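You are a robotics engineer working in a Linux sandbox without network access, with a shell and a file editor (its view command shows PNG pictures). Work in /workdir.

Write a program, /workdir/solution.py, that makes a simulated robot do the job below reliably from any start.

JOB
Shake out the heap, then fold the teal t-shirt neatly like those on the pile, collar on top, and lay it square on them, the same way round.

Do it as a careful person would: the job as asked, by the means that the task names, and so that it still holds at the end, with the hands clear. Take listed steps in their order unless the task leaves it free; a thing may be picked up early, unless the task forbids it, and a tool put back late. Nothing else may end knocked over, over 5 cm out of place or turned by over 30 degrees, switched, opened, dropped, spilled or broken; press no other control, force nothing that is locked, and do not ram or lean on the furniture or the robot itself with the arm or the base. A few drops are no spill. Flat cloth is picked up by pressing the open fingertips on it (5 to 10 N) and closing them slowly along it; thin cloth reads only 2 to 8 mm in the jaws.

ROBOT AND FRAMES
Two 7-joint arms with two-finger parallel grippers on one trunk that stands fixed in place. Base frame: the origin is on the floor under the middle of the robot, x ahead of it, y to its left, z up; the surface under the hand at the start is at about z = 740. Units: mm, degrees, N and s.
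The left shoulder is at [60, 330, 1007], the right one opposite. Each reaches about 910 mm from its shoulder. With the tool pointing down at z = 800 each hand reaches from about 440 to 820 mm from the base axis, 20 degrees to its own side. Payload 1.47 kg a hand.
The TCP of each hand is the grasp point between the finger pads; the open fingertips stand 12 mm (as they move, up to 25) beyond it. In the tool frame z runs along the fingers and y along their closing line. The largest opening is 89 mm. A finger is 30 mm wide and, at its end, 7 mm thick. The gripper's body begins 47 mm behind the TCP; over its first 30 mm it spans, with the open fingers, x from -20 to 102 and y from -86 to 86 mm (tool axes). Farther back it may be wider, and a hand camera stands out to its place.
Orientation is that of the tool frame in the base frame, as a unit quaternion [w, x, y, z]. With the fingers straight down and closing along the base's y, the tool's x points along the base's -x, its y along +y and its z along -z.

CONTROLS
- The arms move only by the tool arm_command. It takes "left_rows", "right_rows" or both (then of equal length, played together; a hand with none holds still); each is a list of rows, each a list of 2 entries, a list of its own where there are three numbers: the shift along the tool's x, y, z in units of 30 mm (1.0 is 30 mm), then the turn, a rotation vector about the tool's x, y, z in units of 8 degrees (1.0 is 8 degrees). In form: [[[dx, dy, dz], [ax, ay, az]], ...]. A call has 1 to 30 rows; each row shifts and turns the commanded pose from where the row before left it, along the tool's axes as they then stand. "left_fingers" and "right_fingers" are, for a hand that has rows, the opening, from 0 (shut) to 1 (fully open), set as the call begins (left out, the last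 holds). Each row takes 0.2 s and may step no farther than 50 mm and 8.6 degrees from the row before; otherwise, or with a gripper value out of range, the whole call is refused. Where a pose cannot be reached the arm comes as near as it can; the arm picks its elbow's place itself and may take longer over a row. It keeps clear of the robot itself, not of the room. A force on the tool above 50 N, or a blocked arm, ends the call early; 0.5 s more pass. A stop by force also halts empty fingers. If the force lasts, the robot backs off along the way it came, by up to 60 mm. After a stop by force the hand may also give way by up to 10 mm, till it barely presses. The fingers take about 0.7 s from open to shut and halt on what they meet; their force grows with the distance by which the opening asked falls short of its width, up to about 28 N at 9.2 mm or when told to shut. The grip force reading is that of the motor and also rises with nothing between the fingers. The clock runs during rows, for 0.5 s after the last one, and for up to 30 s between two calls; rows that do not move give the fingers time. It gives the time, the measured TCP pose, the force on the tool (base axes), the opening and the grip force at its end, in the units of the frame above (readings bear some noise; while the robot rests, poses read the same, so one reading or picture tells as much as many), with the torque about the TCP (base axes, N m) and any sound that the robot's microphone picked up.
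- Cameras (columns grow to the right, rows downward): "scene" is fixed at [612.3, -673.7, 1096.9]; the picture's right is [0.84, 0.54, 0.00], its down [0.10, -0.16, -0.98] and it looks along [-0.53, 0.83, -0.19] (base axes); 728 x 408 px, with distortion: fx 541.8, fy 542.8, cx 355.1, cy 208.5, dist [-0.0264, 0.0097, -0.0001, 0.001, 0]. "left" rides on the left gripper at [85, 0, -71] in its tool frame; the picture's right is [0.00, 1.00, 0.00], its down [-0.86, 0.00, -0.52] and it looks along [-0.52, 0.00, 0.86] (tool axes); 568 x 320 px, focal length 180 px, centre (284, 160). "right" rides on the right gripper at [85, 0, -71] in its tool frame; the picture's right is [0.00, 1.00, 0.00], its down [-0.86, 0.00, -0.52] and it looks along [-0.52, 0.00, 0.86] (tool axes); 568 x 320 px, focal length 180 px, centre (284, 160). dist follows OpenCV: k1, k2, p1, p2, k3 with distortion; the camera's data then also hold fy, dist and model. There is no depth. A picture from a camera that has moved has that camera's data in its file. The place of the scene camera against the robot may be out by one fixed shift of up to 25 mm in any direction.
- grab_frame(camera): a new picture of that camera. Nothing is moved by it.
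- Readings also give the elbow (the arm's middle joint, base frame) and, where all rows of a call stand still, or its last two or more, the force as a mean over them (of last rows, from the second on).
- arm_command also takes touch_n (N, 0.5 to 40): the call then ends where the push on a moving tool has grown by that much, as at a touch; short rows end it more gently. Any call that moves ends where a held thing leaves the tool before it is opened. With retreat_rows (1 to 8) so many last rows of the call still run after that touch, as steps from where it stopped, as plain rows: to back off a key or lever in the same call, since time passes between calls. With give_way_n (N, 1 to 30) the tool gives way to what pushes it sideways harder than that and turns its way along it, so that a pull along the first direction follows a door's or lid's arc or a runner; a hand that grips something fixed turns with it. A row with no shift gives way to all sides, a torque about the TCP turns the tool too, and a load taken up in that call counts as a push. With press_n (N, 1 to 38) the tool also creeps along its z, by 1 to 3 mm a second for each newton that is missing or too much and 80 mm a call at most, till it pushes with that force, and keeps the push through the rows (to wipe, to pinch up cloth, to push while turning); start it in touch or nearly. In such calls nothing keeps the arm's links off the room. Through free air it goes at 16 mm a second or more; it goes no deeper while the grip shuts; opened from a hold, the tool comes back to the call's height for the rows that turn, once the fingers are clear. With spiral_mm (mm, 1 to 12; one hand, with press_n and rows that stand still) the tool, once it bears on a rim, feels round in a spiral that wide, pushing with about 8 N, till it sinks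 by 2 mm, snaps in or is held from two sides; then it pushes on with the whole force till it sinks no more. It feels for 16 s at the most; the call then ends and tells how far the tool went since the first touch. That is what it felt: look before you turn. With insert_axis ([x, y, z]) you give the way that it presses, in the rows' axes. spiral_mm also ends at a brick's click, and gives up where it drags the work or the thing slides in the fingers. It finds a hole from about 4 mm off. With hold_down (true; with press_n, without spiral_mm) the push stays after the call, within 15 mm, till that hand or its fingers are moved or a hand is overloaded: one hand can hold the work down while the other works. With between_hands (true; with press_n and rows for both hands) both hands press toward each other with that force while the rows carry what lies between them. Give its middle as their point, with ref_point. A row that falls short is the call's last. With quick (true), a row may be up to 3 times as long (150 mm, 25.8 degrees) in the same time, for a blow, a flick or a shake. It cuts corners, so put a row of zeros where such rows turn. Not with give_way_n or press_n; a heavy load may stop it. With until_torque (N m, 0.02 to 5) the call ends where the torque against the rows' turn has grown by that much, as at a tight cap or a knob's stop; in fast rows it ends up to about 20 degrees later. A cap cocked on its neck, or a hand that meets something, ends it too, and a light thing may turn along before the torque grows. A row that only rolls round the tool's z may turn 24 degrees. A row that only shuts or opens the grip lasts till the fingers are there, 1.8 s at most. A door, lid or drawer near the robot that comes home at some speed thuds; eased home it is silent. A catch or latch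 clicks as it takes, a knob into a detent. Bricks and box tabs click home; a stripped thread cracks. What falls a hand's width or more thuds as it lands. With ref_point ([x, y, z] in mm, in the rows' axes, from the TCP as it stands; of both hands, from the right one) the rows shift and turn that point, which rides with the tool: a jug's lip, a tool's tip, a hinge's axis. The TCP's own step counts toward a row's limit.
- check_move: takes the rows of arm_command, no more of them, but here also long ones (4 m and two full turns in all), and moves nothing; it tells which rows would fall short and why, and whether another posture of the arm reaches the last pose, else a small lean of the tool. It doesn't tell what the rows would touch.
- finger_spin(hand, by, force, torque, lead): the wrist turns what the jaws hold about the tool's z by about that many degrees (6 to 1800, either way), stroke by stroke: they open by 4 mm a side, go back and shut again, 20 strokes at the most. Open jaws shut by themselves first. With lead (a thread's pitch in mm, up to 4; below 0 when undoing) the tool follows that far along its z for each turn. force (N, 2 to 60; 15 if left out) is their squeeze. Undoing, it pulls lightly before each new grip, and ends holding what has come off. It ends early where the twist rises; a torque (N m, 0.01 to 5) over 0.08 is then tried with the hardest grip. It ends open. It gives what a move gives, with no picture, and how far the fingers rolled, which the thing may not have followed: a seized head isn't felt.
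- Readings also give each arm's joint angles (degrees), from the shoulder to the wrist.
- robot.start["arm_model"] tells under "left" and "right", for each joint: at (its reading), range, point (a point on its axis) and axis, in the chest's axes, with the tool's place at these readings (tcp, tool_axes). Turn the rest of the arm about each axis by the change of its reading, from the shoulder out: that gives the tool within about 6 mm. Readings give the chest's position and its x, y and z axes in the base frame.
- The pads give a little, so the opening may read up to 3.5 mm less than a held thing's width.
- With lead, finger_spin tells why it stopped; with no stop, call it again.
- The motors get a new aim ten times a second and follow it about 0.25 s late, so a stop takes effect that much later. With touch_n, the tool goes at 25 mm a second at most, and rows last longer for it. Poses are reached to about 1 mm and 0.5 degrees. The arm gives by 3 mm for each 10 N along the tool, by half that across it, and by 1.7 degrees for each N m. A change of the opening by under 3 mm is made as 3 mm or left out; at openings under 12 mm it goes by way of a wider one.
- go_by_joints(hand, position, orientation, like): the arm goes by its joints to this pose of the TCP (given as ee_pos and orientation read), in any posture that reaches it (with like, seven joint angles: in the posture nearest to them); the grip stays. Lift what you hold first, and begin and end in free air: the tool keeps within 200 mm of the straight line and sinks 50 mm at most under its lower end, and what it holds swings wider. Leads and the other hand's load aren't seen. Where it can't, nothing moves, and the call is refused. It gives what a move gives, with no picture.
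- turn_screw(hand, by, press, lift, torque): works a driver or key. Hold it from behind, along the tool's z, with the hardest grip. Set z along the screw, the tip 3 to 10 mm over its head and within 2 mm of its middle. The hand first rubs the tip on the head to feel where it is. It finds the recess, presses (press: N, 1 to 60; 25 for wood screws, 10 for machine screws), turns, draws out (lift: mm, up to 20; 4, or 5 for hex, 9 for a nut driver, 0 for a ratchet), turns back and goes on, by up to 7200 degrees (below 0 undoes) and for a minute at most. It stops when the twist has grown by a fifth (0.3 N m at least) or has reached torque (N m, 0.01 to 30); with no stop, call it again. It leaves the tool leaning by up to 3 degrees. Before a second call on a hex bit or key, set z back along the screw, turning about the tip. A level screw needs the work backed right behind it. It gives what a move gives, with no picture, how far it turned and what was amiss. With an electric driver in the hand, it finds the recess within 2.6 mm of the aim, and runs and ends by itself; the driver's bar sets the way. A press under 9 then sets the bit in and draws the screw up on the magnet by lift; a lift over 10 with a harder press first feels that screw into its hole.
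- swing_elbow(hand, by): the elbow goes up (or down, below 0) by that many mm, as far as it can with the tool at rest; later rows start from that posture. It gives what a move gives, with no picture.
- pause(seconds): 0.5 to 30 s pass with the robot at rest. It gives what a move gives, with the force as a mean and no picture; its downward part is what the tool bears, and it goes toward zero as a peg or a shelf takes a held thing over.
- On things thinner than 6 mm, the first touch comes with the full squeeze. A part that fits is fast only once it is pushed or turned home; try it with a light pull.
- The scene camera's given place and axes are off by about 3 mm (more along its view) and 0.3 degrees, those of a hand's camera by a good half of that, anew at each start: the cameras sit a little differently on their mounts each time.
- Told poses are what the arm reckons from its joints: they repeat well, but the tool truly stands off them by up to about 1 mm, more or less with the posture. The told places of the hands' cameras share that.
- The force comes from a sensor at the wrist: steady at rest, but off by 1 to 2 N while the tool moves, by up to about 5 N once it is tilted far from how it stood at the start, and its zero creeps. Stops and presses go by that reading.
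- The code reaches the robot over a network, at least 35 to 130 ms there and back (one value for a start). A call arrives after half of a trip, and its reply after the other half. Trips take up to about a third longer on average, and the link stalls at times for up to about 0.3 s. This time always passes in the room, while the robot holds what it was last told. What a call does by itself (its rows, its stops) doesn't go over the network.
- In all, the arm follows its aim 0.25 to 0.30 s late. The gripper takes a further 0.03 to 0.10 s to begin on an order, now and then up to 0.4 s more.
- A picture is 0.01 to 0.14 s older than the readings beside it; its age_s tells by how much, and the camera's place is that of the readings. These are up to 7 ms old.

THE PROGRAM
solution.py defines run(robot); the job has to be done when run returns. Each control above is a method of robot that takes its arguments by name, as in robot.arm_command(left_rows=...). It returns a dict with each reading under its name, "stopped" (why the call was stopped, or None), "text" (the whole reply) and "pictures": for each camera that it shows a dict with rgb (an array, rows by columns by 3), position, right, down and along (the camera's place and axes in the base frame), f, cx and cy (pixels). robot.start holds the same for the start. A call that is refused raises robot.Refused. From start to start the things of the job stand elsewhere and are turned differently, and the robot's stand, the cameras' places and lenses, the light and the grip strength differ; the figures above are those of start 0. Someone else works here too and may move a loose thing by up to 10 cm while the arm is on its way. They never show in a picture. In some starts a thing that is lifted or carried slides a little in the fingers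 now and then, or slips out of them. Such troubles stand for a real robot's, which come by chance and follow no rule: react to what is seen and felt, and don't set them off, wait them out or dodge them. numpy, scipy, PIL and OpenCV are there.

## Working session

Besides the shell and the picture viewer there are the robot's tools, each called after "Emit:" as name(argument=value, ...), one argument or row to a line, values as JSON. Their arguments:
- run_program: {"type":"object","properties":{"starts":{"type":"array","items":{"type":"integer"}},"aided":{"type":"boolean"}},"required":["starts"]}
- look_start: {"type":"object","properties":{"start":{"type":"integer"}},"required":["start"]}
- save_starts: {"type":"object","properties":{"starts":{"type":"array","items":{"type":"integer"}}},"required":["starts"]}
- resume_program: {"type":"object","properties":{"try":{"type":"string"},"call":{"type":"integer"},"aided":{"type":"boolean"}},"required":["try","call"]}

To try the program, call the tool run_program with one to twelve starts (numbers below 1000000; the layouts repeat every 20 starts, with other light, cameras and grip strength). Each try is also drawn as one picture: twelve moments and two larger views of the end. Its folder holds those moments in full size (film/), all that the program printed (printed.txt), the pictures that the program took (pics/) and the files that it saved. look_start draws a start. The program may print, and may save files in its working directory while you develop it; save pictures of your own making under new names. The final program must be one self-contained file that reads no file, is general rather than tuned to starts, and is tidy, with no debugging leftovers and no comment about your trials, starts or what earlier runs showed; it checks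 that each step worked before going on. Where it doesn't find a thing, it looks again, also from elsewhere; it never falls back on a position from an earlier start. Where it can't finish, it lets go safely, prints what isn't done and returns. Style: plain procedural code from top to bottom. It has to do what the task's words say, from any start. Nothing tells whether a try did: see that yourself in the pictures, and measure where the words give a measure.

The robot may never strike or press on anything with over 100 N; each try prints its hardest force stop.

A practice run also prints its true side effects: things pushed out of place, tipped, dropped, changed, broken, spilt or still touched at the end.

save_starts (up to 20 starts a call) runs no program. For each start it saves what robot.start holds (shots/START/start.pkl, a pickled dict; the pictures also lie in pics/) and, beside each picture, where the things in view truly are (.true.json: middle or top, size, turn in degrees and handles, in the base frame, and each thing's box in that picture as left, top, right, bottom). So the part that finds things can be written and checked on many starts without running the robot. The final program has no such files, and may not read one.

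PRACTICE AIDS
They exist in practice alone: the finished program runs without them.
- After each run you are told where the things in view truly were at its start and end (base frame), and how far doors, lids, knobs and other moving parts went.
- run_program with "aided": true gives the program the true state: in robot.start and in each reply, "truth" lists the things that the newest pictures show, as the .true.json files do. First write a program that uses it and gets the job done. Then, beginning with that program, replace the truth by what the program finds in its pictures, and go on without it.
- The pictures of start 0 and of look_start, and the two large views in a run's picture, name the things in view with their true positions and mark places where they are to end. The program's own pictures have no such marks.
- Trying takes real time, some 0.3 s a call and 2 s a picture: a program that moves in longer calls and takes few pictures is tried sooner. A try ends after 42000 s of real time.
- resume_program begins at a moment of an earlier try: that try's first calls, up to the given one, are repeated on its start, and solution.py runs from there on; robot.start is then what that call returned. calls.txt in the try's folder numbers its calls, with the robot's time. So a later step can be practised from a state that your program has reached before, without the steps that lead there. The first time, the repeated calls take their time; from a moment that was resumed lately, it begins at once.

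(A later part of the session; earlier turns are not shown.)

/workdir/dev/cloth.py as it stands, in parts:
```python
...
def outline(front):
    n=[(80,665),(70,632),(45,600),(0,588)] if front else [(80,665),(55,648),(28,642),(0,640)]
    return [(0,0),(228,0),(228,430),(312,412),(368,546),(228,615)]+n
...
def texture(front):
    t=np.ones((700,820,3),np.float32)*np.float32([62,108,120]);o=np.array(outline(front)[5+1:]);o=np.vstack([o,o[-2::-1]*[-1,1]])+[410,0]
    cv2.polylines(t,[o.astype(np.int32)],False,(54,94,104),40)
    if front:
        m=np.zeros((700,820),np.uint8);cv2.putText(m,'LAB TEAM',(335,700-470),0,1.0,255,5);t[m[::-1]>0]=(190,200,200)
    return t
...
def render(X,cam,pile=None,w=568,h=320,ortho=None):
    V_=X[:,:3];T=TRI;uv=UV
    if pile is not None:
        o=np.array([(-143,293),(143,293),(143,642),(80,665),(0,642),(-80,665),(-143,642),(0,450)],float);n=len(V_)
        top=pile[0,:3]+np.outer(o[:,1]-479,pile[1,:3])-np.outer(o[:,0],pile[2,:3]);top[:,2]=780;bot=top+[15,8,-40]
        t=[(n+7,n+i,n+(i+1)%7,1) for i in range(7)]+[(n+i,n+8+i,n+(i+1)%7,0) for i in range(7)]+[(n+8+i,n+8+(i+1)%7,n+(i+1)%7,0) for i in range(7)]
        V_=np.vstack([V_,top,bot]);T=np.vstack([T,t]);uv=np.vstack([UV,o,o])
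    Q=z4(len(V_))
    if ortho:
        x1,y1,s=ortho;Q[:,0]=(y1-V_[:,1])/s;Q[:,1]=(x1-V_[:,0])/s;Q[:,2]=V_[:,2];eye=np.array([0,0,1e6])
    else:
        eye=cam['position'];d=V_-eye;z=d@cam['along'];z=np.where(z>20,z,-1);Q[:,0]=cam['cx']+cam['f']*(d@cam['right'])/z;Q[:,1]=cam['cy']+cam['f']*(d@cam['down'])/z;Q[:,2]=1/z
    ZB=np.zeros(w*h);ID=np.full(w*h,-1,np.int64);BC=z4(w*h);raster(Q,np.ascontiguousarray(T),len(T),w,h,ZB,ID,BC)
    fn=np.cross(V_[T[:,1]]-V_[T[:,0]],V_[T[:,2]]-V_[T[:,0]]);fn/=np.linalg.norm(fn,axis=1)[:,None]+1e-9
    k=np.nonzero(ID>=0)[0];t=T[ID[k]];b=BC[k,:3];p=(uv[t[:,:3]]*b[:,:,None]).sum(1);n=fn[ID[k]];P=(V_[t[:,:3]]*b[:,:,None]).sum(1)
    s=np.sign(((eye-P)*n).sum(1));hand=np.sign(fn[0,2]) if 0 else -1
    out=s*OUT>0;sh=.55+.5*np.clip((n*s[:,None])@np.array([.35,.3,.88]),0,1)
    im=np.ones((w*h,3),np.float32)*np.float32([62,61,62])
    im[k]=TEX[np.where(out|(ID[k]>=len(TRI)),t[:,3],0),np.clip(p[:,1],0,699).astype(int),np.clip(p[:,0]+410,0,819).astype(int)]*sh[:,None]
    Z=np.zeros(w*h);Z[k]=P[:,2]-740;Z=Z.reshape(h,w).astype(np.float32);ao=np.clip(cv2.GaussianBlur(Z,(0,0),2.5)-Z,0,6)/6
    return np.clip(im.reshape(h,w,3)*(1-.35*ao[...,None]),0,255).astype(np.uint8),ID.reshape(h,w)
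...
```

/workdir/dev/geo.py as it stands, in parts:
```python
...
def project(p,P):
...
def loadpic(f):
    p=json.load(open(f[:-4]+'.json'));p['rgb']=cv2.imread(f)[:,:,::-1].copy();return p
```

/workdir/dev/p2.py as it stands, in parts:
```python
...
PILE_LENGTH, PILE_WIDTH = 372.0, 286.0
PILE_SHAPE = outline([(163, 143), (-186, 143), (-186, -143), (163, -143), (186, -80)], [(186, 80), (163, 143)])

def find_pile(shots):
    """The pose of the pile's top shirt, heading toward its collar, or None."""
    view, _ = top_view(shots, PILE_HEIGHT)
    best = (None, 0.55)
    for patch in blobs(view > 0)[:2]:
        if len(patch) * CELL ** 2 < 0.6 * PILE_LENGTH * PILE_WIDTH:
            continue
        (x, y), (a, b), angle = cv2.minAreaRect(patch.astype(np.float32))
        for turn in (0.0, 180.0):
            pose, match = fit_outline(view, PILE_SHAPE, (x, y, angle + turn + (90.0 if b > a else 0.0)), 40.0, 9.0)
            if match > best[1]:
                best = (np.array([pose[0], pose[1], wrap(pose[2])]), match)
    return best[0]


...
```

View /workdir/v/a.png

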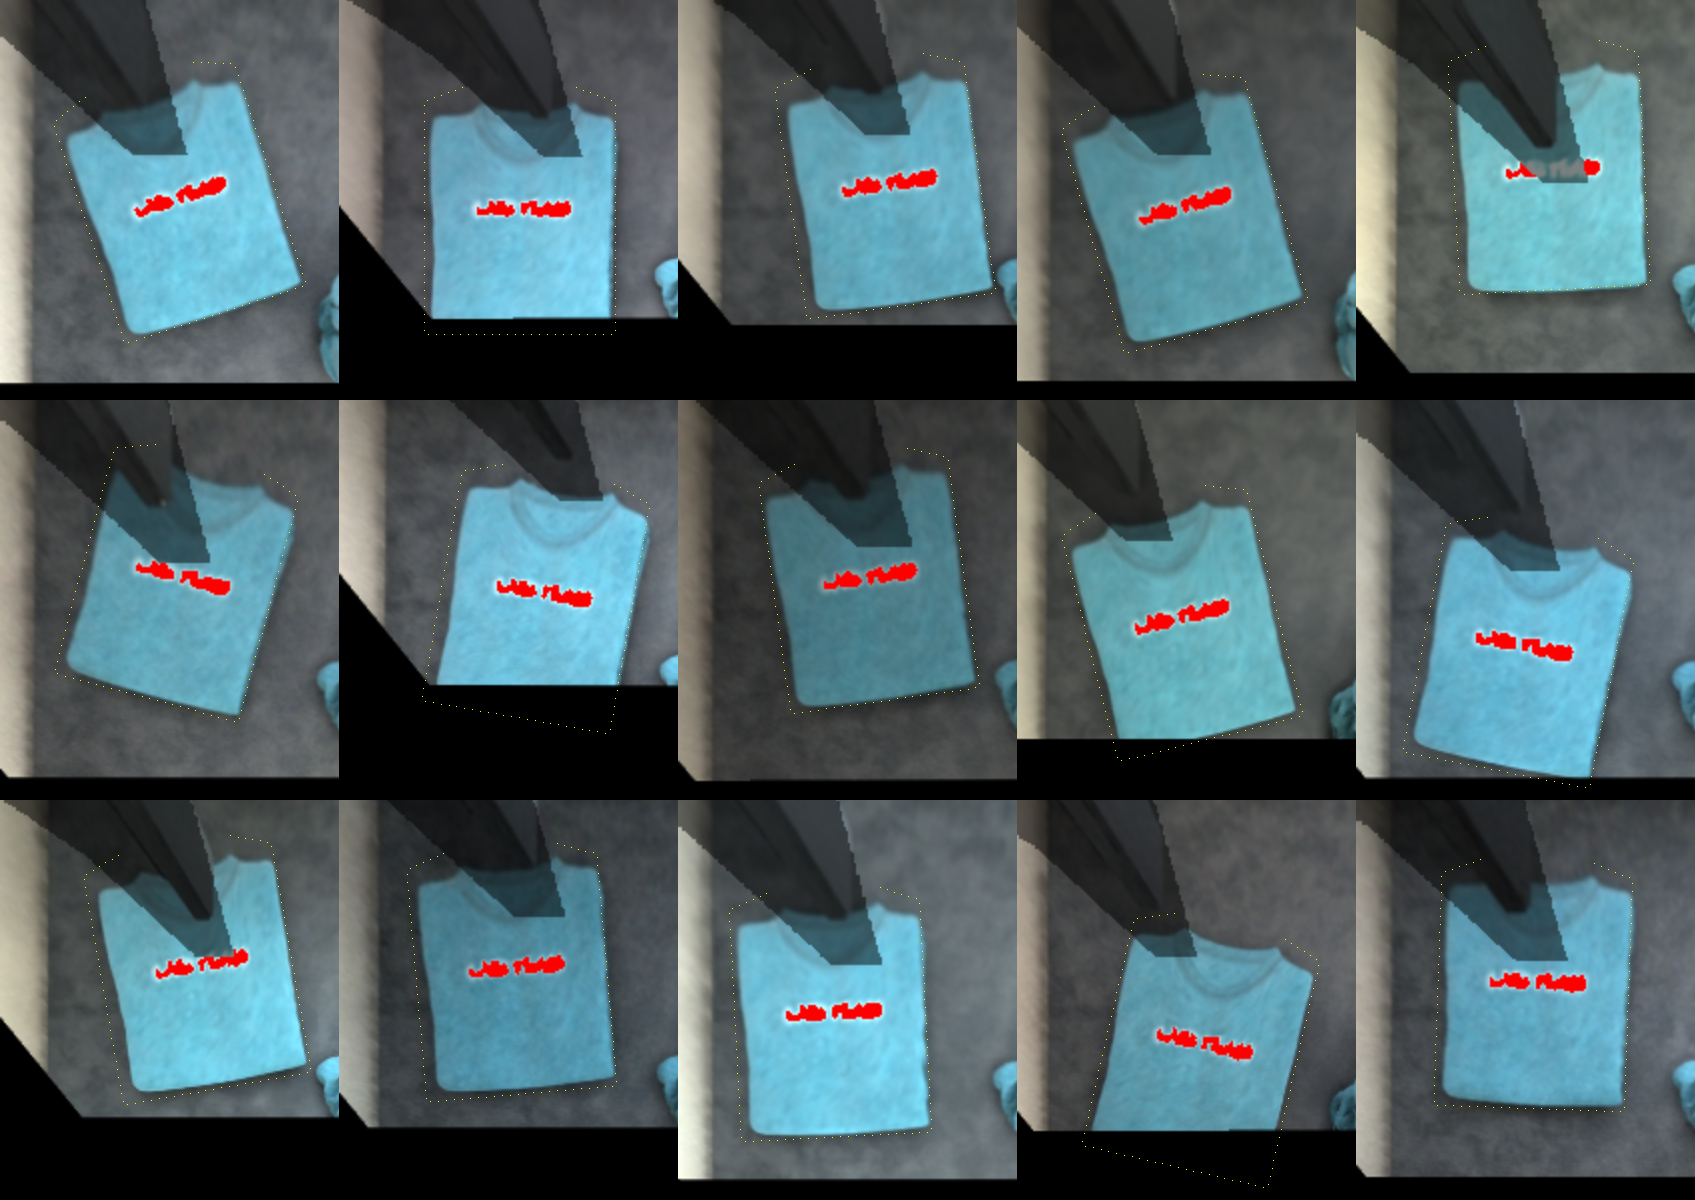

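```bash
cd /workdir/dev; cat > tP2.py <<'E'
import sys,glob,json,itertools
from geo import *
ims=[]
for k,f in [(0,'runs/005_start0/pics/039_scene.png'),(0,'runs/005_start0/pics/038_left.png'),(4,'runs/005_start4/pics/038_left.png'),(7,'runs/005_start7/pics/053_right.png'),(8,'runs/005_start8/pics/053_scene.png'),(8,'runs/005_start8/pics/037_left.png')]:
    p=loadpic('../'+f)
    th={o['centre'][2]:o for c in('left','scene') for o in json.load(open(f'/workdir/shots/{k%20}/pics/000_{c}.true.json'))['things'] if 'folded' in o['name']}
    im=np.clip(cv2.resize(p['rgb'],None,fx=3,fy=3,interpolation=cv2.INTER_CUBIC)*1.5,0,255).astype(np.uint8);A=[]
    for z,o in th.items():
        a=np.radians(o['yaw']+90);d=np.array([np.cos(a),np.sin(a),0]);n=np.array([-d[1],d[0],0])
        P=np.array([o['centre']+d*i*186+n*j*143+[0,0,10] for i,j in((1,1),(-1,1),(-1,-1),(1,-1))]);u,v=project(p,P);Q=(np.c_[u,v]*3+1).astype(np.int32);A.append(Q)
        cv2.polylines(im,[Q],True,(255,255,0) if z>760 else (255,0,0),1)
    c=np.vstack(A).mean(0).astype(int);im=cv2.copyMakeBorder(im,500,500,500,500,0);w=450 if 'scene' in f else 300
    ims.append(cv2.resize(im[c[1]+500-w*3//4:c[1]+500+w*3//4,c[0]+500-w:c[0]+500+w],(600,450)))
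cv2.imwrite('../v/a.png',np.vstack([np.hstack(ims[i:i+3]) for i in (0,3)])[:,:,::-1])
E
python tP2.py; grep -o '"[a-z_ ]*":' ../shots/0/pics/000_left.true.json | sort | uniq -c; python -c "
import json;print(json.load(open('../shots/0/pics/000_left.true.json')))"
```

```text
      3 "box":
      3 "centre":
      1 "corners":
      2 "foot_top_z":
      1 "lies_open":
      3 "name":
      1 "neck":
      1 "own_corners":
      2 "size":
      1 "things":
      2 "tilt":
      1 "time_s":
      1 "top_z":
      2 "yaw":
{'time_s': 0.0, 'things': [{'name': 'teal lab t-shirt', 'centre': [317.0, -67.0, 784.0], 'corners': [[226.0, 4.0, 743.0], [251.0, -213.0, 747.0], [426.0, -139.0, 750.0], [380.0, 8.0, 801.0]], 'top_z': 884.0, 'own_corners': [[223.0, -75.0, 744.0], [327.0, -49.0, 742.0], [237.0, -193.0, 752.0], [248.0, -8.0, 741.0]], 'lies_open': 0.12, 'neck': [426.0, -99.0, 745.0], 'box': [137, 0, 266, 119]}, {'name': 'folded teal t-shirt', 'centre': [507.0, 243.0, 769.0], 'size': [286.0, 372.0, 20.0], 'yaw': -72.0, 'tilt': 0, 'foot_top_z': [760.0, 779.0], 'box': [280, 52, 412, 199]}, {'name': 'folded teal t-shirt', 'centre': [518.0, 251.0, 749.0], 'size': [286.0, 372.0, 20.0], 'yaw': -75.0, 'tilt': 0, 'foot_top_z': [736.0, 762.0], 'box': [287, 58, 413, 90]}]}
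```

View /workdir/v/a.png

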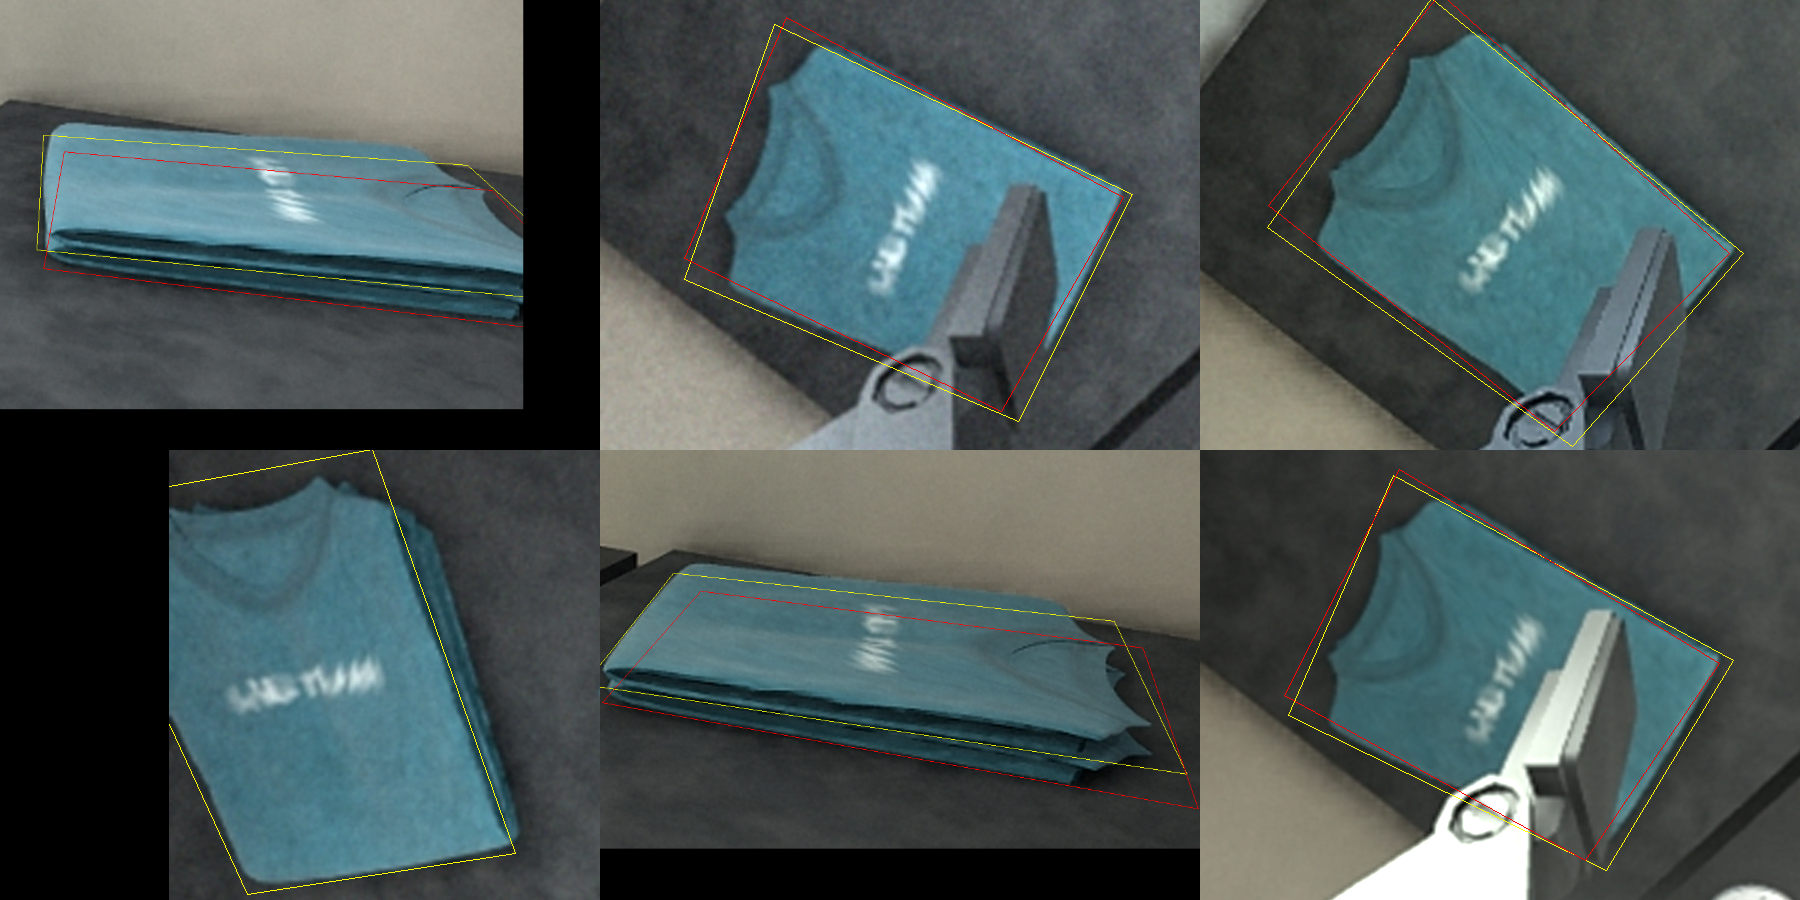

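```bash
cd /workdir/dev
python - <<'E'
s=open('cloth.py').read()
s=s.replace("[(-143,293),(143,293),(143,642),(80,665),(0,642),(-80,665),(-143,642),(0,450)]","[(-137,321),(137,321),(137,642),(80,665),(0,642),(-80,665),(-137,642),(0,450)]").replace("o[:,1]-479","o[:,1]-505").replace("(335,700-470)","(338,700-495)").replace("bot=top+[15,8,-40]","bot=top+[8,4,-40]")
open('cloth.py','w').write(s)
s=open('p2.py').read()
s=s.replace("outline([(163, 143), (-186, 143), (-186, -143), (163, -143), (186, -80)], [(186, 80), (163, 143)])","outline([(160, 77), (136, 137), (-184, 137), (-184, -137), (136, -137), (160, -77), (138, 0), (160, 77)])").replace("(None, 0.55)","(None, 0.5)")
open('p2.py','w').write(s)
E
python tP.py | cut -c1-40; python -c "
import cv2,numpy as np;cv2.imwrite('../v/a.png',np.vstack([cv2.imread(f'../v/d{k}.png') for k in (1,3,5)]))"
```

```text
0 [-2. -4.  0.] 0.83 0.77 print 267 [[-1
1 [-6.  -6.  -0.8] 0.57 0.56 print 243 [
2 [ 0. -8.  0.] 0.76 0.69 print 272 [[-1
3 [ 2. -4.  0.] 0.84 0.78 print 265 [[-9
4 [-6.  -6.  -0.8] 0.78 0.72 print 102 [
5 [  2.  -10.   -0.8] 0.78 0.72 print 26
6 [  4.  -12.    0.8] 0.57 0.55 print 26
7 [-2.  -2.   0.8] 0.81 0.75 print 256 [
8 [ 4. -2.  0.] 0.75 0.7 print 280 [[-9.
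9 [ 6. -8.  0.] 0.79 0.72 print 285 [[-5
10 [ 4. -6.  0.] 0.69 0.64 print 218 [[-
11 [ 6. -8.  0.] 0.81 0.74 print 253 [[-
12 [ 0. -6.  0.] 0.83 0.76 print 274 [[-
13 [ 6. -4.  0.] 0.59 0.57 print 261 [[-
14 [ 2.  -6.  -0.8] 0.8 0.74 print 266 [
15 [ 0. -6.  0.] 0.79 0.73 print 262 [[-
16 [  0. -14.   0.] 0.82 0.75 print 237 
17 [ 2. -6.  0.] 0.74 0.69 print 257 [[-
18 [ 2. -4.  0.] 0.57 0.56 print 256 [[-
19 [ 0. -6.  0.] 0.81 0.75 print 266 [[-
```

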